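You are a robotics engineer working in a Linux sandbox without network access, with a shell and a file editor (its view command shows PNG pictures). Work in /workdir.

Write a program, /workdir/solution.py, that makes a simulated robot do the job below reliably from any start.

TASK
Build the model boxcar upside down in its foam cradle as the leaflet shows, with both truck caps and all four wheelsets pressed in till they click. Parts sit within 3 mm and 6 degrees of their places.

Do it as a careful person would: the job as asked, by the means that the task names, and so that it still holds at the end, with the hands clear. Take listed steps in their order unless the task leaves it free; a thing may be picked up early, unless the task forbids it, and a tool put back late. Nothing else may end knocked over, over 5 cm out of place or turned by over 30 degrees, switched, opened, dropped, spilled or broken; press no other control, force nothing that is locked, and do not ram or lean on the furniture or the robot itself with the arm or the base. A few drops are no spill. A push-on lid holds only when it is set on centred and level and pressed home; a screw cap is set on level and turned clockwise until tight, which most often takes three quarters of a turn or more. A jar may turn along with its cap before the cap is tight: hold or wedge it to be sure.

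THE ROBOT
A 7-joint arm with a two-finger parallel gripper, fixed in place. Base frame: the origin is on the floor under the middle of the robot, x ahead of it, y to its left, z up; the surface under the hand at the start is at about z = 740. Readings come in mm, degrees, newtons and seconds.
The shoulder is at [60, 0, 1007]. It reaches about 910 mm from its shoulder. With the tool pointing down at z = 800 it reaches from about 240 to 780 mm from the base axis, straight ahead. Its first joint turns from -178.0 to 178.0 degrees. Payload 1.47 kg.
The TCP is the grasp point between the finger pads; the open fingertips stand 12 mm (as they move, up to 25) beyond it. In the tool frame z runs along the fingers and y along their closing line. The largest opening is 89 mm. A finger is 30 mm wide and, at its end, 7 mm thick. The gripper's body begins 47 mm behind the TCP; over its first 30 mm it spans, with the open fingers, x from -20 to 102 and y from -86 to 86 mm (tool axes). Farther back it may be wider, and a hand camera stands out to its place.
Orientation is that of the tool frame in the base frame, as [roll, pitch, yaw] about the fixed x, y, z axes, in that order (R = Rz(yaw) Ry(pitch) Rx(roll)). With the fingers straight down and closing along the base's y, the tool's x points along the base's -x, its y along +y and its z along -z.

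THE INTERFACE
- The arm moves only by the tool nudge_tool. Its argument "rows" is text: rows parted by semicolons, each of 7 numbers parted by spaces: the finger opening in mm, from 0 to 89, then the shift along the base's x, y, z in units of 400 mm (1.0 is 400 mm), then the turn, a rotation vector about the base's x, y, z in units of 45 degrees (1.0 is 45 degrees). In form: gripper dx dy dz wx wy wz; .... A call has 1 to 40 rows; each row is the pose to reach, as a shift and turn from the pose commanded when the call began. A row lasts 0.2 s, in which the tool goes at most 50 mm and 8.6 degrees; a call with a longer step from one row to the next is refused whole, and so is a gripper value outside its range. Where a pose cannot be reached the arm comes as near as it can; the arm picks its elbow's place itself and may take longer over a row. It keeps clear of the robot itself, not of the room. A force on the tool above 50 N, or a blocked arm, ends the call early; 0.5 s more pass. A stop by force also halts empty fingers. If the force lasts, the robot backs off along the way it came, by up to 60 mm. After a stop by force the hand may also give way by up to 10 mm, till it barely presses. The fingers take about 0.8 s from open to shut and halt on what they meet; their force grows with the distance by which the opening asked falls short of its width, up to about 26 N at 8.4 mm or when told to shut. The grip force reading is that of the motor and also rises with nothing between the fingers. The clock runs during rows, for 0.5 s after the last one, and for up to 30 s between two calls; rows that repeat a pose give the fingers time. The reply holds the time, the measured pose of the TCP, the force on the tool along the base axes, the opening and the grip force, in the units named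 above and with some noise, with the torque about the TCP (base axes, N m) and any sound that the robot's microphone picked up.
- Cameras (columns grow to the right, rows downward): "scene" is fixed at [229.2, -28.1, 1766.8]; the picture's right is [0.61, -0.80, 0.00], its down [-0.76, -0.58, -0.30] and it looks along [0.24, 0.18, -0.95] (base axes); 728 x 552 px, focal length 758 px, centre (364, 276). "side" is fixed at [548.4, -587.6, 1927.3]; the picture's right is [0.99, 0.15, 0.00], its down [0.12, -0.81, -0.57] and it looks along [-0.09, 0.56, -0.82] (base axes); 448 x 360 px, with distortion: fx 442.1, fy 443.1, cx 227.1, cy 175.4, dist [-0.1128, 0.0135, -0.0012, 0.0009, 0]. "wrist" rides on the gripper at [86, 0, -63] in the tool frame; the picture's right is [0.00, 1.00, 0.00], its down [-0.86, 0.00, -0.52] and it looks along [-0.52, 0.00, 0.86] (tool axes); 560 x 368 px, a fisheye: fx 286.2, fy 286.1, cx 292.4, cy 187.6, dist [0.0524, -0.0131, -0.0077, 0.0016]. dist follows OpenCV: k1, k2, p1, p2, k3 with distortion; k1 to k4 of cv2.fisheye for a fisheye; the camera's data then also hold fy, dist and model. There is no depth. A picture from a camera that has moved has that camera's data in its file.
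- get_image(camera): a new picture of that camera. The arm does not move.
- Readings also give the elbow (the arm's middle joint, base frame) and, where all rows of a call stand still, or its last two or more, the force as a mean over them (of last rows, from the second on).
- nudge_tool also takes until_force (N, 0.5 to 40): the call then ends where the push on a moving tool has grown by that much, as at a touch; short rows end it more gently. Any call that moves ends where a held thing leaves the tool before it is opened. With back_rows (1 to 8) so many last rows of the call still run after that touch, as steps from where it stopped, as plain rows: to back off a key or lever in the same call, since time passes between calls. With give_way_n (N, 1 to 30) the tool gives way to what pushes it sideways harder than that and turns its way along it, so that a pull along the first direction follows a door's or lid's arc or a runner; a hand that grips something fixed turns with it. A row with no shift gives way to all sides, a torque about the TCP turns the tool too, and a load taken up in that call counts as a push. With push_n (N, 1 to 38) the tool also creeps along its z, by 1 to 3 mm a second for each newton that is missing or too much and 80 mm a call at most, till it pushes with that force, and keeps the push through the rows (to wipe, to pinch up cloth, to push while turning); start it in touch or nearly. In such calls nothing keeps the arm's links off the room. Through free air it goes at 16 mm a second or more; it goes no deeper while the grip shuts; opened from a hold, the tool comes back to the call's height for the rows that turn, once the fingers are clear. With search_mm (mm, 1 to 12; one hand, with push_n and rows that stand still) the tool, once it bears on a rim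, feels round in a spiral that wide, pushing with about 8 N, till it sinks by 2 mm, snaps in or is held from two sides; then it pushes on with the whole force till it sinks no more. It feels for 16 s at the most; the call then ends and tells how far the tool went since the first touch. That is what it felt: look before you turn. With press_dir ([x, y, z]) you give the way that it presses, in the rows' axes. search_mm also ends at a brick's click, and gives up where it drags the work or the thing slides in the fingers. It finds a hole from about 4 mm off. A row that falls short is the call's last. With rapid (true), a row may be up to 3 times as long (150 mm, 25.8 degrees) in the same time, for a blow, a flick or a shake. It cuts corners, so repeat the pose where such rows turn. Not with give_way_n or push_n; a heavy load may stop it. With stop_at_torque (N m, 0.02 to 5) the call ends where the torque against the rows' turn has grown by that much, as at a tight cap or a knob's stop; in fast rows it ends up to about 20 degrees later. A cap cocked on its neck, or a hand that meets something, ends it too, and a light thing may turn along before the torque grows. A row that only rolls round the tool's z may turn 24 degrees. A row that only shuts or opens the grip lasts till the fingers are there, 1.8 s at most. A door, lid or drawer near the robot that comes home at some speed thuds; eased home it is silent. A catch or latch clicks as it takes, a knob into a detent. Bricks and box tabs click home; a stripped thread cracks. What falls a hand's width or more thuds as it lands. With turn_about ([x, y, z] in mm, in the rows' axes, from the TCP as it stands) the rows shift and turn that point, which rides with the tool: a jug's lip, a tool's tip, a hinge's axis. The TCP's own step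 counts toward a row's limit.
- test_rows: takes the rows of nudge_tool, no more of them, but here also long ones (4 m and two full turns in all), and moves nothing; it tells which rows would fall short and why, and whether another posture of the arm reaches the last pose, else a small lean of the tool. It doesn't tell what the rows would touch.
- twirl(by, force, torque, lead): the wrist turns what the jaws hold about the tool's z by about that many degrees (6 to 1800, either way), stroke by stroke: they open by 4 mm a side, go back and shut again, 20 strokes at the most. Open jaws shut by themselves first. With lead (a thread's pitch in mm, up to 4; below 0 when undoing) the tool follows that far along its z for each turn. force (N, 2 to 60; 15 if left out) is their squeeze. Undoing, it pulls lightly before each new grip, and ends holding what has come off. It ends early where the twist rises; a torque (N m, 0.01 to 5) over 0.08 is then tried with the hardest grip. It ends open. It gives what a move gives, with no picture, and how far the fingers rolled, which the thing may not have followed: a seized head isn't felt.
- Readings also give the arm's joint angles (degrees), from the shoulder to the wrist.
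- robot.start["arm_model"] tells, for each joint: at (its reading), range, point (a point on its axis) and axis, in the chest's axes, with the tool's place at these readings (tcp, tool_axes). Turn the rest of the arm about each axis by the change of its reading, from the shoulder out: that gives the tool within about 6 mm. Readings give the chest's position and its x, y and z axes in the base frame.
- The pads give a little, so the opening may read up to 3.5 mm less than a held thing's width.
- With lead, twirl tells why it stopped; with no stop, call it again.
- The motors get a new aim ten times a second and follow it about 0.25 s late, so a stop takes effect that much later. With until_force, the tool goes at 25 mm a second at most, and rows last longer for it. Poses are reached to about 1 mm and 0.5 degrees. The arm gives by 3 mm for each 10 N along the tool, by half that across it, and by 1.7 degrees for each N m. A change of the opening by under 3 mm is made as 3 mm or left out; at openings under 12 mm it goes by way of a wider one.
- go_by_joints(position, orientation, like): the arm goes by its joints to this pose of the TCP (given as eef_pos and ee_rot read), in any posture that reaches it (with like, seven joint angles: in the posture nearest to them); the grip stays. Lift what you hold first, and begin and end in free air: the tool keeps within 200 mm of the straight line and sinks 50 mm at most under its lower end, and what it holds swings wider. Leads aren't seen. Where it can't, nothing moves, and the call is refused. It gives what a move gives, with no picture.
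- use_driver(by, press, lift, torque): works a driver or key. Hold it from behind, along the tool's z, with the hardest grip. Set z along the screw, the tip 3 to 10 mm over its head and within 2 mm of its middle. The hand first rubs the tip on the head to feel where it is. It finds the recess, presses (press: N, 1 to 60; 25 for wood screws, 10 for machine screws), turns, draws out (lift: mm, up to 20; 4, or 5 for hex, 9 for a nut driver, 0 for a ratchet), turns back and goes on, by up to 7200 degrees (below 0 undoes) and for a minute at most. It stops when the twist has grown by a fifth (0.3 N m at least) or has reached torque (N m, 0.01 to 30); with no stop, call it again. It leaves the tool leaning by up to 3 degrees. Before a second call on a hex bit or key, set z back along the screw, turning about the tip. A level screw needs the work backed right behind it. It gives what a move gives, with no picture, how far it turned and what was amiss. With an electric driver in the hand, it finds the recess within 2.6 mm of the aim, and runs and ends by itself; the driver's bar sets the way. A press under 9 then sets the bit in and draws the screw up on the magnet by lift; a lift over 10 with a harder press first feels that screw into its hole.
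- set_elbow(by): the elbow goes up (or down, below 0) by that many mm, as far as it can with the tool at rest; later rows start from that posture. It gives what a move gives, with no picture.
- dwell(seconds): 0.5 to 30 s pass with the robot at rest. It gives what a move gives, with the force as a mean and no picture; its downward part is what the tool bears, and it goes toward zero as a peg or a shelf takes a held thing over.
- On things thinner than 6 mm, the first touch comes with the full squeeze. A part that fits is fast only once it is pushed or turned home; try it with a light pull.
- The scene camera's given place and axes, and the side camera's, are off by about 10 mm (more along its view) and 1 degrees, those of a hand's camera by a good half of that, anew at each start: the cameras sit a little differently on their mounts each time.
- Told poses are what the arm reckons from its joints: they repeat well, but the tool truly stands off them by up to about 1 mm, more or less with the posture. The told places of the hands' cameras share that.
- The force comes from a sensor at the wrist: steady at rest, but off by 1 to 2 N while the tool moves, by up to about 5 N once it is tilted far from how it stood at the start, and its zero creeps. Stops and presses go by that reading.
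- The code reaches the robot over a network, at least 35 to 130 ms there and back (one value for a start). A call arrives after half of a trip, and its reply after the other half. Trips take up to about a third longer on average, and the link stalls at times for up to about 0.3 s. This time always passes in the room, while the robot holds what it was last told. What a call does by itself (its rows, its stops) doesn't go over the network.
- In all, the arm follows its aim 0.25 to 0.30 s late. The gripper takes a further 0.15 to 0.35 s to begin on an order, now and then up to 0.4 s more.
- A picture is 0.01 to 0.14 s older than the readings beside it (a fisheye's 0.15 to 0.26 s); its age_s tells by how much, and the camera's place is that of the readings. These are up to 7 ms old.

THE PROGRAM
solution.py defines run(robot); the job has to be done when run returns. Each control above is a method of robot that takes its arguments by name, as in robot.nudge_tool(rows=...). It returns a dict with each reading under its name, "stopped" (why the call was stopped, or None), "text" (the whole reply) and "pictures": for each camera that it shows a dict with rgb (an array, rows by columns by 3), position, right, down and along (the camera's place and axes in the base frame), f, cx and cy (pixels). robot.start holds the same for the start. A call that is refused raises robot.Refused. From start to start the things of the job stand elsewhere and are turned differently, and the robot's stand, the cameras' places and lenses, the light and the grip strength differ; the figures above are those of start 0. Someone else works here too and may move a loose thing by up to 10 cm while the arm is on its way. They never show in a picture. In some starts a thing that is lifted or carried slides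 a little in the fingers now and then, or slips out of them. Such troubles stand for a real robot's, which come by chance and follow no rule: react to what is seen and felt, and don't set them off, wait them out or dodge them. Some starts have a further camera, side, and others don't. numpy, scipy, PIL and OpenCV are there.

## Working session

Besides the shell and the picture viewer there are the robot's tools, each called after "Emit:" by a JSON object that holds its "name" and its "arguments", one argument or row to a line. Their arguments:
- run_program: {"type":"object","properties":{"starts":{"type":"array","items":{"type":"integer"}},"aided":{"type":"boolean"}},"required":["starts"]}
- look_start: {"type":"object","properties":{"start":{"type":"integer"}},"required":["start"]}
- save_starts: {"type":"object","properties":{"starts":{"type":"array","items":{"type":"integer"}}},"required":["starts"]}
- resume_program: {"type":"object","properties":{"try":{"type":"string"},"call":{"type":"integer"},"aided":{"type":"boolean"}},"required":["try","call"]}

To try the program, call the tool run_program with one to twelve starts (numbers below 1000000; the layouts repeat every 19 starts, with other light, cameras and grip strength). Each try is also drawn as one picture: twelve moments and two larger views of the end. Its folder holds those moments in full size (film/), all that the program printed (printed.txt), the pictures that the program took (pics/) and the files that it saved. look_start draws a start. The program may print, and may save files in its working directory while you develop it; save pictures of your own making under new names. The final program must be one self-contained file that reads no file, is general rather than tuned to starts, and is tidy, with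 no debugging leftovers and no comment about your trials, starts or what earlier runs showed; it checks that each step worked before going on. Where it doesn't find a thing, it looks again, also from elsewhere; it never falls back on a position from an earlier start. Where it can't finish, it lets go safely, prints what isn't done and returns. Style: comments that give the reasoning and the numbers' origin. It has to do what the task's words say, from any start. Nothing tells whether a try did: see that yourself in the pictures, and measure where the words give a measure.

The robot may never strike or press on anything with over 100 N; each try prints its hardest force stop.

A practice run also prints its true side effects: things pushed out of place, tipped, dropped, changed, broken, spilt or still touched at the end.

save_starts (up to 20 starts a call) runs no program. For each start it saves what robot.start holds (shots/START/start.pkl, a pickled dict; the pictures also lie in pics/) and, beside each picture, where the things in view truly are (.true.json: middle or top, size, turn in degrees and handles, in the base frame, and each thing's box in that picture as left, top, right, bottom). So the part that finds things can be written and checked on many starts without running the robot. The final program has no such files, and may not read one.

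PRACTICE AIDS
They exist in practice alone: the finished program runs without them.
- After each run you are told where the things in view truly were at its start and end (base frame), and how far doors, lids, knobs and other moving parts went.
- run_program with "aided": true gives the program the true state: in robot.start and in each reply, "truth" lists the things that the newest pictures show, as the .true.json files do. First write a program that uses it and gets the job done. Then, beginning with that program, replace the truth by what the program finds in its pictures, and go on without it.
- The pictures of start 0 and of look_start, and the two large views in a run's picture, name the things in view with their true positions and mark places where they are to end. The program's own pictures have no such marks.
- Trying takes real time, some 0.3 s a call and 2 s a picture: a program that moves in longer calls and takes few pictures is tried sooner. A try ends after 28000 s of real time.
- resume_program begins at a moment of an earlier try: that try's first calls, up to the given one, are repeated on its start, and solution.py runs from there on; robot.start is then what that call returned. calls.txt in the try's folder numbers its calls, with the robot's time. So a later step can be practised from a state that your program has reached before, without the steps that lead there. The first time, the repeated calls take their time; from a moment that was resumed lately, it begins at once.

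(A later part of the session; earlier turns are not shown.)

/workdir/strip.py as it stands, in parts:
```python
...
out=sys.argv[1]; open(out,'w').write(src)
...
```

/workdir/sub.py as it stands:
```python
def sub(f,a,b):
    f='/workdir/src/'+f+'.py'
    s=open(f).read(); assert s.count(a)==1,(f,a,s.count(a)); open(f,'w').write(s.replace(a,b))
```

Emit:
{"name": "run_program", "arguments": {
  "starts": [500,501,502,503,504,505,506,507,508,509,510,511]
}}

```text
start 500: the program ran to its end; ended at 795 s after 440 calls; force stops 0; side effects: none; picture: runs/055_start500/film.png
truly, at the start (base frame, mm): steel weight middle [296.0, 554.0, 744.0], turned -89.0 degrees; underframe middle [274.0, 225.0, 746.0], turned 136.0 degrees; knuckle coupler middle [322.0, 262.0, 745.0], turned -51.0 degrees; truck frame middle [697.0, -10.0, 748.0], turned -45.0 degrees; knuckle coupler middle [235.0, 422.0, 745.0], turned -156.0 degrees; truck frame middle [556.0, 138.0, 748.0], turned 168.0 degrees; truck cap middle [154.0, 474.0, 745.0], turned -157.0 degrees; wheelset middle [686.0, 107.0, 750.0], turned 0.0 degrees; wheelset middle [595.0, -19.0, 750.0], turned 111.0 degrees; truck cap middle [386.0, 61.0, 745.0], turned 55.0 degrees; wheelset middle [482.0, -40.0, 750.0], turned 107.0 degrees; wheelset middle [416.0, 118.0, 752.0], turned -129.0 degrees; boxcar leaflet middle [516.0, 368.0, 885.0], turned -44.0 degrees; boxcar body middle [424.0, 269.0, 785.0], turned -45.0 degrees; wheelset holder middle [477.0, 65.0, 743.0], turned -45.0 degrees
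truly, at the end (base frame, mm): steel weight middle [426.0, 269.0, 808.0], turned 135.0 degrees; underframe middle [425.0, 270.0, 810.0], turned 135.0 degrees; knuckle coupler middle [495.0, 200.0, 813.0], turned -45.0 degrees; truck frame middle [481.0, 213.0, 819.0], turned 136.0 degrees; knuckle coupler middle [355.0, 339.0, 813.0], turned 134.0 degrees; truck frame middle [368.0, 326.0, 819.0], turned -46.0 degrees; truck cap middle [368.0, 326.0, 822.0], turned 176.0 degrees; wheelset middle [468.0, 225.0, 822.0], turned -44.0 degrees; wheelset middle [381.0, 313.0, 822.0], turned 133.0 degrees; truck cap middle [481.0, 213.0, 822.0], turned 70.0 degrees; wheelset middle [356.0, 339.0, 822.0], turned 134.0 degrees; wheelset middle [494.0, 200.0, 822.0], turned -44.0 degrees; boxcar leaflet middle [516.0, 368.0, 885.0], turned -44.0 degrees; boxcar body middle [425.0, 269.0, 785.0], turned -45.0 degrees; wheelset holder middle [477.0, 65.0, 743.0], turned -45.0 degrees
The boxcar is built.

start 501: the program ran to its end; ended at 876 s after 479 calls; force stops 0; side effects: none; picture: runs/055_start501/film.png
truly, at the start (base frame, mm): steel weight middle [320.0, 397.0, 744.0], turned 142.0 degrees; underframe middle [438.0, 110.0, 746.0], turned 138.0 degrees; knuckle coupler middle [318.0, 226.0, 745.0], turned 26.0 degrees; truck frame middle [643.0, 10.0, 748.0], turned 59.0 degrees; knuckle coupler middle [282.0, 310.0, 745.0], turned -57.0 degrees; truck frame middle [867.0, 38.0, 748.0], turned 157.0 degrees; truck cap middle [231.0, 198.0, 745.0], turned -161.0 degrees; wheelset middle [431.0, 10.0, 750.0], turned 96.0 degrees; wheelset middle [726.0, -44.0, 750.0], turned -101.0 degrees; truck cap middle [393.0, 324.0, 745.0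], turned -1.0 degrees; wheelset middle [763.0, -4.0, 750.0], turned 31.0 degrees; wheelset middle [585.0, -150.0, 750.0], turned -136.0 degrees; boxcar leaflet middle [611.0, 263.0, 885.0], turned -44.0 degrees; hinge middle [218.0, 623.0, 1101.0], turned -37.0 degrees; boxcar body middle [530.0, 163.0, 785.0], turned -45.0 degrees
truly, at the end (base frame, mm): steel weight middle [532.0, 163.0, 808.0], turned 135.0 degrees; underframe middle [531.0, 163.0, 810.0], turned 135.0 degrees; knuckle coupler middle [601.0, 93.0, 813.0], turned -45.0 degrees; truck frame middle [475.0, 219.0, 819.0], turned 134.0 degrees; knuckle coupler middle [462.0, 233.0, 813.0], turned 135.0 degrees; truck frame middle [587.0, 106.0, 819.0], turned 134.0 degrees; truck cap middle [475.0, 219.0, 822.0], turned 178.0 degrees; wheelset middle [488.0, 206.0, 822.0], turned 134.0 degrees; wheelset middle [463.0, 232.0, 822.0], turned -45.0 degrees; truck cap middle [588.0, 106.0, 822.0], turned 178.0 degrees; wheelset middle [600.0, 93.0, 822.0], turned -46.0 degrees; wheelset middle [575.0, 119.0, 822.0], turned -46.0 degrees; boxcar leaflet middle [611.0, 263.0, 885.0], turned -44.0 degrees; boxcar body middle [531.0, 163.0, 785.0], turned -45.0 degrees; wheelset holder middle [629.0, -92.0, 743.0], turned -45.0 degrees
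The boxcar is built.

start 502: the program ran to its end; ended at 878 s after 489 calls; force stops 0; side effects: none; picture: runs/055_start502/film.png
truly, at the start (base frame, mm): steel weight middle [297.0, 341.0, 744.0], turned -129.0 degrees; underframe middle [326.0, 132.0, 746.0], turned -34.0 degrees; knuckle coupler middle [186.0, 295.0, 745.0], turned 41.0 degrees; truck frame middle [603.0, 83.0, 748.0], turned -61.0 degrees; knuckle coupler middle [361.0, 346.0, 745.0], turned -132.0 degrees; truck frame middle [757.0, 146.0, 748.0], turned -142.0 degrees; truck cap middle [453.0, 137.0, 745.0], turned 109.0 degrees; wheelset middle [626.0, -151.0, 750.0], turned 58.0 degrees; wheelset middle [498.0, 94.0, 750.0], turned -70.0 degrees; truck cap middle [168.0, 344.0, 745.0], turned -175.0 degrees; wheelset middle [723.0, -12.0, 750.0], turned -89.0 degrees; wheelset middle [675.0, -15.0, 751.0], turned 68.0 degrees; wheelset holder middle [559.0, -21.0, 743.0], turned -45.0 degrees; boxcar body middle [460.0, 233.0, 785.0], turned -45.0 degrees; boxcar leaflet middle [526.0, 358.0, 885.0], turned -44.0 degrees; medium stone pier middle [760.0, -95.0, 782.0], turned -45.0 degrees
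truly, at the end (base frame, mm): steel weight middle [461.0, 234.0, 808.0], turned -45.0 degrees; underframe middle [460.0, 234.0, 810.0], turned -45.0 degrees; knuckle coupler middle [390.0, 304.0, 813.0], turned 135.0 degrees; truck frame middle [404.0, 290.0, 819.0], turned 137.0 degrees; knuckle coupler middle [530.0, 164.0, 813.0], turned -45.0 degrees; truck frame middle [517.0, 177.0, 819.0], turned -45.0 degrees; truck cap middle [517.0, 177.0, 822.0], turned -176.0 degrees; wheelset middle [417.0, 278.0, 822.0], turned 137.0 degrees; wheelset middle [391.0, 303.0, 822.0], turned -43.0 degrees; truck cap middle [404.0, 291.0, 822.0], turned 157.0 degrees; wheelset middle [529.0, 165.0, 822.0], turned -45.0 degrees; wheelset middle [504.0, 190.0, 822.0], turned -45.0 degrees; boxcar leaflet middle [526.0, 358.0, 885.0], turned -44.0 degrees; boxcar body middle [460.0, 234.0, 785.0], turned -45.0 degrees; wheelset holder middle [559.0, -21.0, 743.0], turned -45.0 degrees
The boxcar is built.

start 503: the program ran to its end; ended at 989 s after 538 calls; force stops 0; side effects: none; picture: runs/055_start503/film.png
truly, at the start (base frame, mm): steel weight middle [215.0, 385.0, 744.0], turned 35.0 degrees; underframe middle [351.0, 184.0, 746.0], turned -46.0 degrees; knuckle coupler middle [295.0, 339.0, 745.0], turned 67.0 degrees; truck frame middle [475.0, 50.0, 748.0], turned 149.0 degrees; knuckle coupler middle [247.0, 497.0, 745.0], turned 60.0 degrees; truck frame middle [709.0, 16.0, 748.0], turned -18.0 degrees; truck cap middle [341.0, 598.0, 745.0], turned 36.0 degrees; wheelset middle [601.0, 153.0, 750.0], turned 27.0 degrees; wheelset middle [768.0, 214.0, 750.0], turned -90.0 degrees; truck cap middle [187.0, 580.0, 745.0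], turned -123.0 degrees; wheelset middle [455.0, 170.0, 752.0], turned -163.0 degrees; wheelset middle [559.0, -37.0, 750.0], turned 42.0 degrees; wheelset holder middle [518.0, 119.0, 743.0], turned -45.0 degrees; boxcar body middle [460.0, 304.0, 785.0], turned -45.0 degrees; boxcar leaflet middle [554.0, 398.0, 885.0], turned -44.0 degrees
truly, at the end (base frame, mm): steel weight middle [460.0, 304.0, 808.0], turned 135.0 degrees; underframe middle [460.0, 304.0, 810.0], turned -45.0 degrees; knuckle coupler middle [390.0, 374.0, 813.0], turned 135.0 degrees; truck frame middle [403.0, 361.0, 819.0], turned 136.0 degrees; knuckle coupler middle [530.0, 235.0, 813.0], turned -45.0 degrees; truck frame middle [517.0, 248.0, 819.0], turned 136.0 degrees; truck cap middle [403.0, 361.0, 822.0], turned 10.0 degrees; wheelset middle [390.0, 373.0, 822.0], turned 136.0 degrees; wheelset middle [529.0, 236.0, 822.0], turned -44.0 degrees; truck cap middle [517.0, 248.0, 822.0], turned -164.0 degrees; wheelset middle [504.0, 261.0, 822.0], turned 136.0 degrees; wheelset middle [416.0, 348.0, 822.0], turned 135.0 degrees; boxcar leaflet middle [554.0, 398.0, 885.0], turned -44.0 degrees; boxcar body middle [460.0, 304.0, 785.0], turned -45.0 degrees; wheelset holder middle [517.0, 120.0, 743.0], turned -45.0 degrees
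The boxcar is built.

start 504: the program ran to its end; ended at 860 s after 480 calls; force stops 0; side effects: none; picture: runs/055_start504/film.png
truly, at the start (base frame, mm): steel weight middle [317.0, 541.0, 744.0], turned -171.0 degrees; underframe middle [476.0, 372.0, 746.0], turned -45.0 degrees; knuckle coupler middle [453.0, 552.0, 745.0], turned 127.0 degrees; truck frame middle [658.0, 62.0, 748.0], turned 33.0 degrees; knuckle coupler middle [380.0, 360.0, 745.0], turned -46.0 degrees; truck frame middle [772.0, -23.0, 748.0], turned -164.0 degrees; truck cap middle [367.0, 467.0, 745.0], turned 110.0 degrees; wheelset middle [868.0, 158.0, 750.0], turned 114.0 degrees; wheelset middle [752.0, 249.0, 750.0], turned -85.0 degrees; truck cap middle [438.0, 335.0, 745.0], turned -36.0 degrees; wheelset middle [757.0, 163.0, 750.0], turned 175.0 degrees; wheelset middle [599.0, 230.0, 750.0], turned -160.0 degrees; boxcar body middle [601.0, 375.0, 785.0], turned -45.0 degrees; boxcar leaflet middle [701.0, 475.0, 885.0], turned -45.0 degrees
truly, at the end (base frame, mm): steel weight middle [602.0, 376.0, 808.0], turned 135.0 degrees; underframe middle [602.0, 375.0, 810.0], turned -45.0 degrees; knuckle coupler middle [671.0, 305.0, 813.0], turned -47.0 degrees; truck frame middle [545.0, 432.0, 819.0], turned 134.0 degrees; knuckle coupler middle [532.0, 445.0, 813.0], turned 135.0 degrees; truck frame middle [658.0, 319.0, 819.0], turned 133.0 degrees; truck cap middle [658.0, 319.0, 822.0], turned 88.0 degrees; wheelset middle [670.0, 306.0, 822.0], turned 133.0 degrees; wheelset middle [646.0, 332.0, 822.0], turned -47.0 degrees; truck cap middle [545.0, 432.0, 822.0], turned -31.0 degrees; wheelset middle [533.0, 445.0, 822.0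], turned -46.0 degrees; wheelset middle [558.0, 419.0, 822.0], turned -46.0 degrees; boxcar leaflet middle [701.0, 475.0, 885.0], turned -45.0 degrees; boxcar body middle [602.0, 375.0, 785.0], turned -45.0 degrees; wheelset holder middle [700.0, 120.0, 743.0], turned -45.0 degrees
The boxcar is built.

start 505: the program ran to its end; ended at 884 s after 490 calls; force stops 0; side effects: none; picture: runs/055_start505/film.png
truly, at the start (base frame, mm): steel weight middle [415.0, 292.0, 744.0], turned 129.0 degrees; underframe middle [529.0, 123.0, 746.0], turned 160.0 degrees; knuckle coupler middle [432.0, 521.0, 745.0], turned -2.0 degrees; truck frame middle [729.0, 89.0, 748.0], turned -3.0 degrees; knuckle coupler middle [416.0, 437.0, 745.0], turned -151.0 degrees; truck frame middle [843.0, 101.0, 748.0], turned 72.0 degrees; truck cap middle [346.0, 443.0, 745.0], turned 143.0 degrees; wheelset middle [684.0, -72.0, 751.0], turned -12.0 degrees; wheelset middle [904.0, -3.0, 750.0], turned -46.0 degrees; truck cap middle [282.0, 316.0, 745.0], turned -163.0 degrees; wheelset middle [598.0, -25.0, 750.0], turned -6.0 degrees; wheelset middle [779.0, -145.0, 750.0], turned -39.0 degrees; boxcar body middle [601.0, 233.0, 785.0], turned -45.0 degrees; hinge middle [289.0, 693.0, 1101.0], turned -37.0 degrees; boxcar leaflet middle [701.0, 334.0, 885.0], turned -45.0 degrees
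truly, at the end (base frame, mm): steel weight middle [602.0, 233.0, 808.0], turned 135.0 degrees; underframe middle [602.0, 234.0, 810.0], turned 135.0 degrees; knuckle coupler middle [532.0, 304.0, 813.0], turned 135.0 degrees; truck frame middle [545.0, 290.0, 819.0], turned 135.0 degrees; knuckle coupler middle [672.0, 164.0, 813.0], turned -45.0 degrees; truck frame middle [658.0, 177.0, 819.0], turned 136.0 degrees; truck cap middle [659.0, 177.0, 822.0], turned 104.0 degrees; wheelset middle [532.0, 303.0, 822.0], turned 135.0 degrees; wheelset middle [671.0, 165.0, 822.0], turned 136.0 degrees; truck cap middle [546.0, 290.0, 822.0], turned 170.0 degrees; wheelset middle [558.0, 277.0, 822.0], turned -45.0 degrees; wheelset middle [645.0, 190.0, 822.0], turned -43.0 degrees; boxcar leaflet middle [701.0, 334.0, 885.0], turned -45.0 degrees; boxcar body middle [602.0, 234.0, 785.0], turned -45.0 degrees; wheelset holder middle [703.0, -14.0, 743.0], turned -42.0 degrees
The boxcar is built.

start 506: the program ran to its end; ended at 970 s after 543 calls; force stops 0; side effects: none; picture: runs/055_start506/film.png
truly, at the start (base frame, mm): steel weight middle [417.0, 11.0, 744.0], turned -123.0 degrees; underframe middle [353.0, -168.0, 746.0], turned -92.0 degrees; knuckle coupler middle [312.0, -2.0, 745.0], turned -37.0 degrees; truck frame middle [456.0, -396.0, 748.0], turned 81.0 degrees; knuckle coupler middle [259.0, -61.0, 745.0], turned -90.0 degrees; truck frame middle [438.0, -497.0, 748.0], turned 27.0 degrees; truck cap middle [540.0, 67.0, 745.0], turned -95.0 degrees; wheelset middle [339.0, -340.0, 750.0], turned 91.0 degrees; wheelset middle [560.0, -524.0, 750.0], turned -45.0 degrees; truck cap middle [345.0, 145.0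, 745.0], turned 165.0 degrees; wheelset middle [281.0, -212.0, 750.0], turned -74.0 degrees; wheelset middle [286.0, -595.0, 750.0], turned 102.0 degrees; hinge middle [545.0, 335.0, 1101.0], turned -82.0 degrees; coach bolt middle [355.0, 413.0, 1109.0], turned -63.0 degrees
truly, at the end (base frame, mm): steel weight middle [441.0, -211.0, 808.0], turned -90.0 degrees; underframe middle [441.0, -211.0, 810.0], turned -90.0 degrees; knuckle coupler middle [441.0, -113.0, 813.0], turned 90.0 degrees; truck frame middle [441.0, -291.0, 819.0], turned 89.0 degrees; knuckle coupler middle [441.0, -310.0, 813.0], turned -91.0 degrees; truck frame middle [441.0, -131.0, 819.0], turned 89.0 degrees; truck cap middle [441.0, -131.0, 822.0], turned -108.0 degrees; wheelset middle [441.0, -149.0, 822.0], turned 89.0 degrees; wheelset middle [441.0, -309.0, 822.0], turned 88.0 degrees; truck cap middle [441.0, -291.0, 822.0], turned 164.0 degrees; wheelset middle [441.0, -113.0, 822.0], turned 89.0 degrees; wheelset middle [442.0, -273.0, 822.0], turned 89.0 degrees; boxcar leaflet middle [581.0, -210.0, 885.0], turned -90.0 degrees; boxcar body middle [441.0, -211.0, 785.0], turned -90.0 degrees; wheelset holder middle [330.0, -460.0, 743.0], turned -90.0 degrees
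The boxcar is built.

start 507: the program ran to its end; ended at 947 s after 515 calls; force stops 0; side effects: none; picture: runs/055_start507/film.png
truly, at the start (base frame, mm): steel weight middle [161.0, 480.0, 744.0], turned 58.0 degrees; underframe middle [301.0, 279.0, 746.0], turned -35.0 degrees; knuckle coupler middle [341.0, 345.0, 745.0], turned 122.0 degrees; truck frame middle [745.0, 206.0, 748.0], turned 105.0 degrees; knuckle coupler middle [82.0, 492.0, 745.0], turned -76.0 degrees; truck frame middle [628.0, 233.0, 748.0], turned 134.0 degrees; truck cap middle [191.0, 389.0, 745.0], turned -39.0 degrees; wheelset middle [455.0, 71.0, 750.0], turned 48.0 degrees; wheelset middle [539.0, 211.0, 750.0], turned -19.0 degrees; truck cap middle [208.0, 703.0, 745.0], turned -19.0 degrees; wheelset middle [596.0, 20.0, 750.0], turned -48.0 degrees; wheelset middle [647.0, 64.0, 750.0], turned -61.0 degrees; wheelset holder middle [488.0, 120.0, 743.0], turned -45.0 degrees; stone abutment middle [647.0, -10.0, 770.0], turned -45.0 degrees; medium stone pier middle [689.0, 46.0, 782.0], turned -45.0 degrees; track signal middle [626.0, -81.0, 781.0], turned -135.0 degrees
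truly, at the end (base frame, mm): steel weight middle [390.0, 376.0, 808.0], turned 135.0 degrees; underframe middle [389.0, 376.0, 810.0], turned -45.0 degrees; knuckle coupler middle [459.0, 306.0, 813.0], turned -45.0 degrees; truck frame middle [446.0, 319.0, 819.0], turned -45.0 degrees; knuckle coupler middle [320.0, 445.0, 813.0], turned 135.0 degrees; truck frame middle [333.0, 432.0, 819.0], turned -45.0 degrees; truck cap middle [333.0, 432.0, 822.0], turned -54.0 degrees; wheelset middle [346.0, 419.0, 822.0], turned 135.0 degrees; wheelset middle [433.0, 332.0, 822.0], turned -44.0 degrees; truck cap middle [446.0, 319.0, 822.0], turned -108.0 degrees; wheelset middle [320.0, 444.0, 822.0], turned -45.0 degrees; wheelset middle [459.0, 306.0, 822.0], turned 135.0 degrees; boxcar leaflet middle [489.0, 475.0, 885.0], turned -45.0 degrees; boxcar body middle [389.0, 376.0, 785.0], turned -45.0 degrees; wheelset holder middle [488.0, 120.0, 743.0], turned -45.0 degrees
The boxcar is built.

start 508: the program ran to its end; ended at 932 s after 512 calls; force stops 0; side effects: none; picture: runs/055_start508/film.png
truly, at the start (base frame, mm): steel weight middle [456.0, 463.0, 744.0], turned 71.0 degrees; underframe middle [459.0, 45.0, 746.0], turned -43.0 degrees; knuckle coupler middle [440.0, 323.0, 745.0], turned 61.0 degrees; truck frame middle [698.0, 67.0, 748.0], turned 100.0 degrees; knuckle coupler middle [256.0, 340.0, 745.0], turned 131.0 degrees; truck frame middle [800.0, 7.0, 748.0], turned -21.0 degrees; truck cap middle [328.0, 302.0, 745.0], turned 56.0 degrees; wheelset middle [541.0, 79.0, 750.0], turned -130.0 degrees; wheelset middle [827.0, -79.0, 750.0], turned -158.0 degrees; truck cap middle [393.0, 475.0, 745.0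], turned 121.0 degrees; wheelset middle [419.0, 203.0, 750.0], turned 47.0 degrees; wheelset middle [695.0, -149.0, 750.0], turned 7.0 degrees; boxcar body middle [566.0, 198.0, 785.0], turned -45.0 degrees; wheelset holder middle [665.0, -56.0, 743.0], turned -45.0 degrees; boxcar leaflet middle [666.0, 298.0, 885.0], turned -45.0 degrees
truly, at the end (base frame, mm): steel weight middle [567.0, 199.0, 808.0], turned -45.0 degrees; underframe middle [567.0, 199.0, 810.0], turned -45.0 degrees; knuckle coupler middle [636.0, 129.0, 813.0], turned -45.0 degrees; truck frame middle [510.0, 255.0, 819.0], turned 134.0 degrees; knuckle coupler middle [497.0, 268.0, 813.0], turned 135.0 degrees; truck frame middle [623.0, 142.0, 819.0], turned -45.0 degrees; truck cap middle [510.0, 255.0, 822.0], turned 40.0 degrees; wheelset middle [498.0, 268.0, 822.0], turned -46.0 degrees; wheelset middle [610.0, 155.0, 822.0], turned 135.0 degrees; truck cap middle [623.0, 142.0, 822.0], turned 86.0 degrees; wheelset middle [636.0, 129.0, 822.0], turned 135.0 degrees; wheelset middle [523.0, 242.0, 822.0], turned -46.0 degrees; boxcar leaflet middle [666.0, 298.0, 885.0], turned -45.0 degrees; boxcar body middle [567.0, 198.0, 785.0], turned -45.0 degrees; wheelset holder middle [665.0, -56.0, 743.0], turned -45.0 degrees
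The boxcar is built.

start 509: the program ran to its end; ended at 825 s after 449 calls; force stops 0; side effects: none; picture: runs/055_start509/film.png
truly, at the start (base frame, mm): steel weight middle [570.0, 407.0, 744.0], turned 17.0 degrees; underframe middle [425.0, 79.0, 746.0], turned -77.0 degrees; knuckle coupler middle [378.0, 410.0, 745.0], turned -1.0 degrees; truck frame middle [651.0, -243.0, 748.0], turned -1.0 degrees; knuckle coupler middle [385.0, 333.0, 745.0], turned 139.0 degrees; truck frame middle [601.0, -155.0, 748.0], turned 155.0 degrees; truck cap middle [459.0, 444.0, 745.0], turned 33.0 degrees; wheelset middle [506.0, -227.0, 750.0], turned 88.0 degrees; wheelset middle [378.0, -111.0, 750.0], turned -163.0 degrees; truck cap middle [401.0, 267.0, 745.0], turned 133.0 degrees; wheelset middle [512.0, -137.0, 750.0], turned 66.0 degrees; wheelset middle [392.0, -241.0, 750.0], turned -147.0 degrees; wheelset holder middle [430.0, -160.0, 743.0], turned -90.0 degrees; medium stone pier middle [520.0, -355.0, 782.0], turned -90.0 degrees; stone abutment middle [450.0, -365.0, 770.0], turned -90.0 degrees; tall stone pier middle [590.0, -355.0, 790.0], turned -90.0 degrees
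truly, at the end (base frame, mm): steel weight middle [541.0, 90.0, 808.0], turned 90.0 degrees; underframe middle [541.0, 90.0, 810.0], turned -90.0 degrees; knuckle coupler middle [540.0, 189.0, 813.0], turned 90.0 degrees; truck frame middle [540.0, 170.0, 819.0], turned -90.0 degrees; knuckle coupler middle [541.0, -9.0, 813.0], turned -90.0 degrees; truck frame middle [541.0, 10.0, 819.0], turned 90.0 degrees; truck cap middle [541.0, 10.0, 822.0], turned 27.0 degrees; wheelset middle [541.0, 28.0, 822.0], turned 90.0 degrees; wheelset middle [541.0, -8.0, 822.0], turned -91.0 degrees; truck cap middle [540.0, 170.0, 822.0], turned 122.0 degrees; wheelset middle [540.0, 188.0, 822.0], turned 90.0 degrees; wheelset middle [540.0, 152.0, 822.0], turned -91.0 degrees; boxcar leaflet middle [668.0, 120.0, 885.0], turned -90.0 degrees; boxcar body middle [540.0, 90.0, 785.0], turned -90.0 degrees; wheelset holder middle [430.0, -160.0, 743.0], turned -90.0 degrees
The boxcar is built.

start 510: the program ran to its end; ended at 945 s after 495 calls; force stops 0; side effects: none; picture: runs/055_start510/film.png
truly, at the start (base frame, mm): steel weight middle [388.0, 266.0, 744.0], turned -167.0 degrees; underframe middle [480.0, 103.0, 746.0], turned -39.0 degrees; knuckle coupler middle [323.0, 402.0, 745.0], turned 80.0 degrees; truck frame middle [728.0, 29.0, 748.0], turned -66.0 degrees; knuckle coupler middle [358.0, 520.0, 745.0], turned 86.0 degrees; truck frame middle [860.0, 71.0, 748.0], turned -90.0 degrees; truck cap middle [217.0, 336.0, 745.0], turned 172.0 degrees; wheelset middle [619.0, -77.0, 750.0], turned -135.0 degrees; wheelset middle [717.0, -200.0, 750.0], turned -20.0 degrees; truck cap middle [449.0, 220.0, 745.0], turned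 151.0 degrees; wheelset middle [790.0, -90.0, 750.0], turned 139.0 degrees; wheelset middle [764.0, -156.0, 750.0], turned -97.0 degrees; hinge middle [254.0, 658.0, 1101.0], turned -37.0 degrees; coach bolt middle [65.0, 579.0, 1109.0], turned -18.0 degrees
truly, at the end (base frame, mm): steel weight middle [567.0, 199.0, 808.0], turned -45.0 degrees; underframe middle [567.0, 198.0, 810.0], turned -45.0 degrees; knuckle coupler middle [497.0, 268.0, 813.0], turned 134.0 degrees; truck frame middle [510.0, 255.0, 819.0], turned -46.0 degrees; knuckle coupler middle [636.0, 129.0, 813.0], turned -45.0 degrees; truck frame middle [623.0, 142.0, 819.0], turned 135.0 degrees; truck cap middle [510.0, 255.0, 822.0], turned -171.0 degrees; wheelset middle [523.0, 242.0, 822.0], turned -46.0 degrees; wheelset middle [610.0, 155.0, 822.0], turned -44.0 degrees; truck cap middle [623.0, 142.0, 822.0], turned -140.0 degrees; wheelset middle [498.0, 268.0, 822.0], turned 134.0 degrees; wheelset middle [636.0, 129.0, 822.0], turned 135.0 degrees; boxcar leaflet middle [670.0, 277.0, 885.0], turned -46.0 degrees; boxcar body middle [567.0, 198.0, 785.0], turned -45.0 degrees; wheelset holder middle [665.0, -56.0, 743.0], turned -45.0 degrees
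The boxcar is built.

start 511: the program ran to its end; ended at 934 s after 530 calls; force stops 0; side effects: none; picture: runs/055_start511/film.png
truly, at the start (base frame, mm): steel weight middle [311.0, 474.0, 744.0], turned 59.0 degrees; underframe middle [379.0, 181.0, 746.0], turned 133.0 degrees; knuckle coupler middle [266.0, 293.0, 745.0], turned 86.0 degrees; truck frame middle [739.0, 95.0, 748.0], turned -27.0 degrees; knuckle coupler middle [416.0, 39.0, 745.0], turned 143.0 degrees; truck frame middle [657.0, 39.0, 748.0], turned -43.0 degrees; truck cap middle [179.0, 300.0, 745.0], turned -83.0 degrees; wheelset middle [686.0, -160.0, 750.0], turned -2.0 degrees; wheelset middle [603.0, -148.0, 750.0], turned -87.0 degrees; truck cap middle [331.0, 138.0, 745.0], turned 15.0 degrees; wheelset middle [831.0, 43.0, 750.0], turned -100.0 degrees; wheelset middle [799.0, -42.0, 750.0], turned -165.0 degrees; boxcar body middle [495.0, 198.0, 785.0], turned -45.0 degrees; wheelset holder middle [594.0, -56.0, 743.0], turned -45.0 degrees; boxcar leaflet middle [578.0, 306.0, 885.0], turned -45.0 degrees
truly, at the end (base frame, mm): steel weight middle [495.0, 198.0, 808.0], turned 136.0 degrees; underframe middle [496.0, 198.0, 810.0], turned 135.0 degrees; knuckle coupler middle [565.0, 128.0, 813.0], turned -44.0 degrees; truck frame middle [552.0, 142.0, 819.0], turned -43.0 degrees; knuckle coupler middle [425.0, 267.0, 813.0], turned 134.0 degrees; truck frame middle [438.0, 254.0, 819.0], turned 135.0 degrees; truck cap middle [438.0, 254.0, 822.0], turned -121.0 degrees; wheelset middle [425.0, 267.0, 822.0], turned 135.0 degrees; wheelset middle [451.0, 241.0, 822.0], turned -45.0 degrees; truck cap middle [552.0, 142.0,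 822.0], turned 11.0 degrees; wheelset middle [539.0, 154.0, 822.0], turned -42.0 degrees; wheelset middle [565.0, 130.0, 822.0], turned 137.0 degrees; boxcar leaflet middle [578.0, 306.0, 885.0], turned -45.0 degrees; boxcar body middle [495.0, 198.0, 785.0], turned -45.0 degrees; wheelset holder middle [594.0, -56.0, 743.0], turned -45.0 degrees
The boxcar is built.
```

View /workdir/runs/055_start511/film.png

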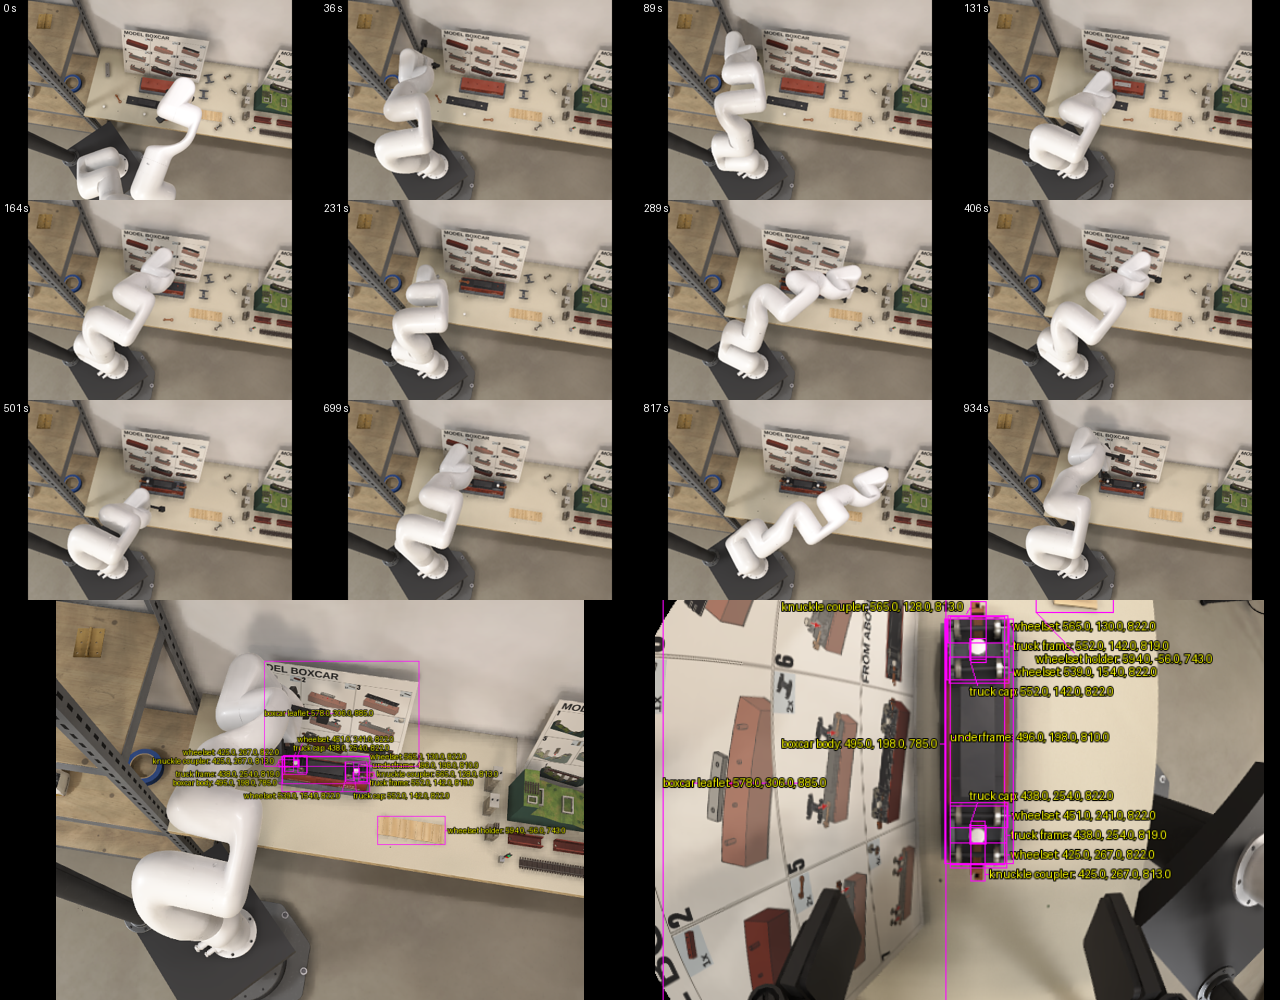

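```bash
cd /workdir; ls runs/055_start511; sed -n '100,112p' runs/055_start511/calls.txt | cut -c1-330; for s in 500 501 502 503 504 505 506 507 508 509 510 511; do echo $s $(grep -c -i -E "left the|slip|leaves" runs/055_start$s/calls.txt) $(grep -c -i -E "thud" runs/055_start$s/calls.txt); done
```

```text
calls.txt
film
film.png
pics
printed.txt
solution.py
100 188.0 s nudge_tool
101 188.1 s test_rows
102 191.5 s nudge_tool
103 192.5 s nudge_tool
104 192.6 s get_image
105 194.6 s nudge_tool
106 195.6 s nudge_tool
107 195.7 s get_image
108 197.5 s nudge_tool
109 198.5 s nudge_tool
110 198.6 s get_image
111 200.4 s nudge_tool
112 201.4 s nudge_tool
500 0 0
501 0 0
502 0 0
503 0 0
504 0 0
505 0 0
506 0 0
507 0 0
508 0 0
509 0 0
510 0 0
511 0 0
```

```bash
cd /workdir && python - <<'E'
import glob,re,collections,os
runs=collections.Counter(); out=[]
for f in sorted(glob.glob('runs/0[3-5]*/dev.txt')):
    t=open(f).read()
    src=open(f[:-7]+'solution.py').read()
    if 'DROP' in src or 'def restore' in src: continue
    runs[f[5:8]]+=1
    for m in re.finditer(r'^(\d+) LOST (.*?) \[(.*)\]',t,re.M):
        out.append((m[2],f[5:-8],m[1],[round(float(x)) for x in m[3].split()],'built' in open(f[:-7]+'printed.txt').read()))
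print(runs,sum(runs.values()))
for o in sorted(out): print(o)
E
```

```text
Counter({'031': 12, '033': 12, '036': 12, '037': 12, '038': 12, '039': 12, '041': 12, '048': 12, '051': 12, '052': 12, '054': 6, '040': 4, '043': 2}) 132
('coupler', '031_start223', '158', [-314, -158, 72], True)
('coupler', '031_start231', '151', [-14, -108, 72], True)
('coupler', '031_start280', '154', [-93, -141, 72], True)
('coupler', '033_start304', '144', [-296, -5, 57], True)
('coupler', '036_start304', '162', [131, -1, 111], True)
('coupler', '037_start315', '176', [-320, 11, 72], True)
('coupler', '038_start323', '140', [115, -140, 71], True)
('coupler', '038_start323', '164', [131, -53, 124], True)
('coupler', '038_start342', '107', [-251, -84, 110], True)
('coupler', '039_start344', '128', [131, -140, 71], True)
('coupler', '041_start355', '103', [-216, -125, 72], True)
('coupler', '043_start407', '167', [-195, -23, 53], True)
('steel weight', '033_start300', '45', [-317, 30, 57], True)
('steel weight', '051_start381', '64', [-210, -37, 72], True)
('steel weight', '052_start390', '50', [-83, -83, 72], True)
('truck cap', '037_start323', '304', [16, -140, 72], True)
('truck cap', '039_start343', '276', [80, 0, 126], True)
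('truck cap', '039_start348', '255', [-79, 1, 126], True)
('truck frame', '031_start223', '275', [287, 48, 64], True)
('truck frame', '031_start231', '219', [310, -15, 58], True)
('truck frame', '037_start325', '236', [299, 63, 71], True)
('truck frame', '052_start412', '188', [349, 42, 42], True)
('underframe', '033_start300', '87', [11, -116, 60], True)
('underframe', '033_start305', '84', [0, -86, 72], True)
('underframe', '041_start354', '77', [-267, -33, 43], True)
('underframe', '048_start370', '75', [0, 1, 117], False)
('underframe', '052_start389', '70', [4, -119, 72], True)
('wheelset', '031_start223', '567', [65, -87, 89], True)
('wheelset', '033_start309', '377', [-6, -108, 72], True)
('wheelset', '033_start310', '315', [75, -86, 72], True)
('wheelset', '036_start311', '375', [33, -156, 72], True)
('wheelset', '037_start315', '477', [280, -52, 72], True)
('wheelset', '037_start323', '802', [-83, -142, 72], True)
('wheelset', '037_start323', '899', [249, -86, 71], True)
('wheelset', '037_start329', '324', [-57, -144, 72], True)
('wheelset', '038_start342', '486', [98, -140, 120], True)
('wheelset', '039_start343', '445', [197, -17, 68], True)
('wheelset', '039_start349', '537', [283, 45, 68], True)
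('wheelset', '039_start352', '418', [342, 35, 60], True)
('wheelset', '040_start346', '337', [-53, -1, 158], True)
('wheelset', '040_start346', '467', [-91, -2, 163], True)
('wheelset', '040_start346', '580', [59, 10, 163], True)
('wheelset', '040_start347', '277', [-60, -4, 161], True)
('wheelset', '040_start347', '346', [-98, 3, 156], True)
('wheelset', '040_start350', '336', [-73, 0, 157], True)
('wheelset', '040_start350', '459', [-106, -9, 161], True)
('wheelset', '040_start350', '586', [53, -4, 160], True)
('wheelset', '040_start351', '337', [-68, 0, 162], True)
('wheelset', '040_start351', '398', [-92, 5, 164], True)
('wheelset', '040_start351', '452', [81, -2, 158], True)
('wheelset', '041_start355', '380', [-62, -31, 131], True)
('wheelset', '041_start364', '501', [366, 108, 72], True)
('wheelset', '048_start375', '363', [-72, -89, 89], True)
('wheelset', '051_start385', '327', [-97, -140, 72], True)
('wheelset', '052_start390', '535', [115, -121, 69], True)
('wheelset', '052_start412', '366', [397, -104, 68], True)
('wheelset', '052_start412', '419', [222, -10, 68], True)
```

```bash
cd /workdir && cat strip.py && python - <<'E'
from sub import sub
sub('k_build','''            print('LOST', pilot.held.kind.name, len(self.arm.robot.log))
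''','''            print(f"The {pilot.held.kind.name} has slipped out of the hand and is looked for.")
''')
sub('k_build','''        dbg('give up', seat)
''','''        dbg('give up', seat)
        print(f"The {seat} is not seen to be home, and is examined.")
''')
sub('f_arm','''        reached = np.argmin(''','''        print("The arm has met something and backs out.")
        reached = np.argmin(''')
E
python strip.py v/final_new.py; diff v/final_new.py v/final_055.py; ./mk.sh y0 z_log; cat src/y0.py
```

```text
"""Builds the final solution.py from src/, without the development lines."""
import glob,re,sys,ast,collections
src=''.join(open(f).read() for f in sorted(glob.glob('/workdir/src/[a-l]_*.py')))
src=re.sub(r"    def __str__\(self\): return [^\n]*\n\n","",src)
DEV=("dbg(","NOTE","snap(","print('LOST'","self.dev =","options[-1].dev","bench = pilot.bench; NOTE")
src=''.join(l for l in src.splitlines(True) if not l.strip().startswith(DEV)).rstrip()+"\n"
out=sys.argv[1]; open(out,'w').write(src)
tree=ast.parse(src); L=src.splitlines()
print(len(L),'lines; leftovers',re.findall(r"dbg|NOTE|HOOK|\.dev\b|snap\(",src))
print('long',[(i+1,len(l)) for i,l in enumerate(L) if len(l)>120])
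loads=collections.Counter(n.id for n in ast.walk(tree) if isinstance(n,ast.Name) and isinstance(n.ctx,ast.Load))
attrs=collections.Counter(n.attr for n in ast.walk(tree) if isinstance(n,ast.Attribute) and isinstance(n.ctx,ast.Load))
for n in ast.walk(tree):
    if isinstance(n,(ast.FunctionDef,ast.ClassDef)) and not loads[n.name] and not attrs[n.name] and not n.name.startswith('__') and n.name!='run': print('unused def',n.name)
    if isinstance(n,ast.Attribute) and isinstance(n.ctx,ast.Store) and not attrs[n.attr]: print('unused attr',n.attr,n.lineno)
    if isinstance(n,ast.FunctionDef):
        used={m.id for m in ast.walk(n) if isinstance(m,ast.Name) and isinstance(m.ctx,ast.Load)}
        for name in {m.id for m in ast.walk(n) if isinstance(m,ast.Name) and isinstance(m.ctx,ast.Store)}|{a.arg for a in n.args.args}:
            if name not in used and name not in('_','self'): print('unused local',name,'in',n.name)
for n in tree.body:
    if isinstance(n,ast.Assign):
        for m in ast.walk(n):
            if isinstance(m,ast.Name) and isinstance(m.ctx,ast.Store) and not loads[m.id]: print('unused global',m.id)
for i in range(len(L)-3):
    if L[i].startswith(('def ','class ','# ----','@')) and i>2 and not L[i-1].startswith(('@','#')) and (L[i-1] or (L[i-2] and not L[i-2].startswith('#')) or not L[i-3] and not L[i-2] and not L[i-1]): print('spacing',i+1,L[i][:40])
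2556 lines; leftovers []
long []
unused local _obstacles in suits
unused local _tool in suits
848d847
<         print("The arm has met something and backs out.")
2133d2131
<             print(f"The {pilot.held.kind.name} has slipped out of the hand and is looked for.")
2295d2292
<         print(f"The {seat} is not seen to be home, and is examined.")
2621 solution.py
def HOOK(builder): pass
```

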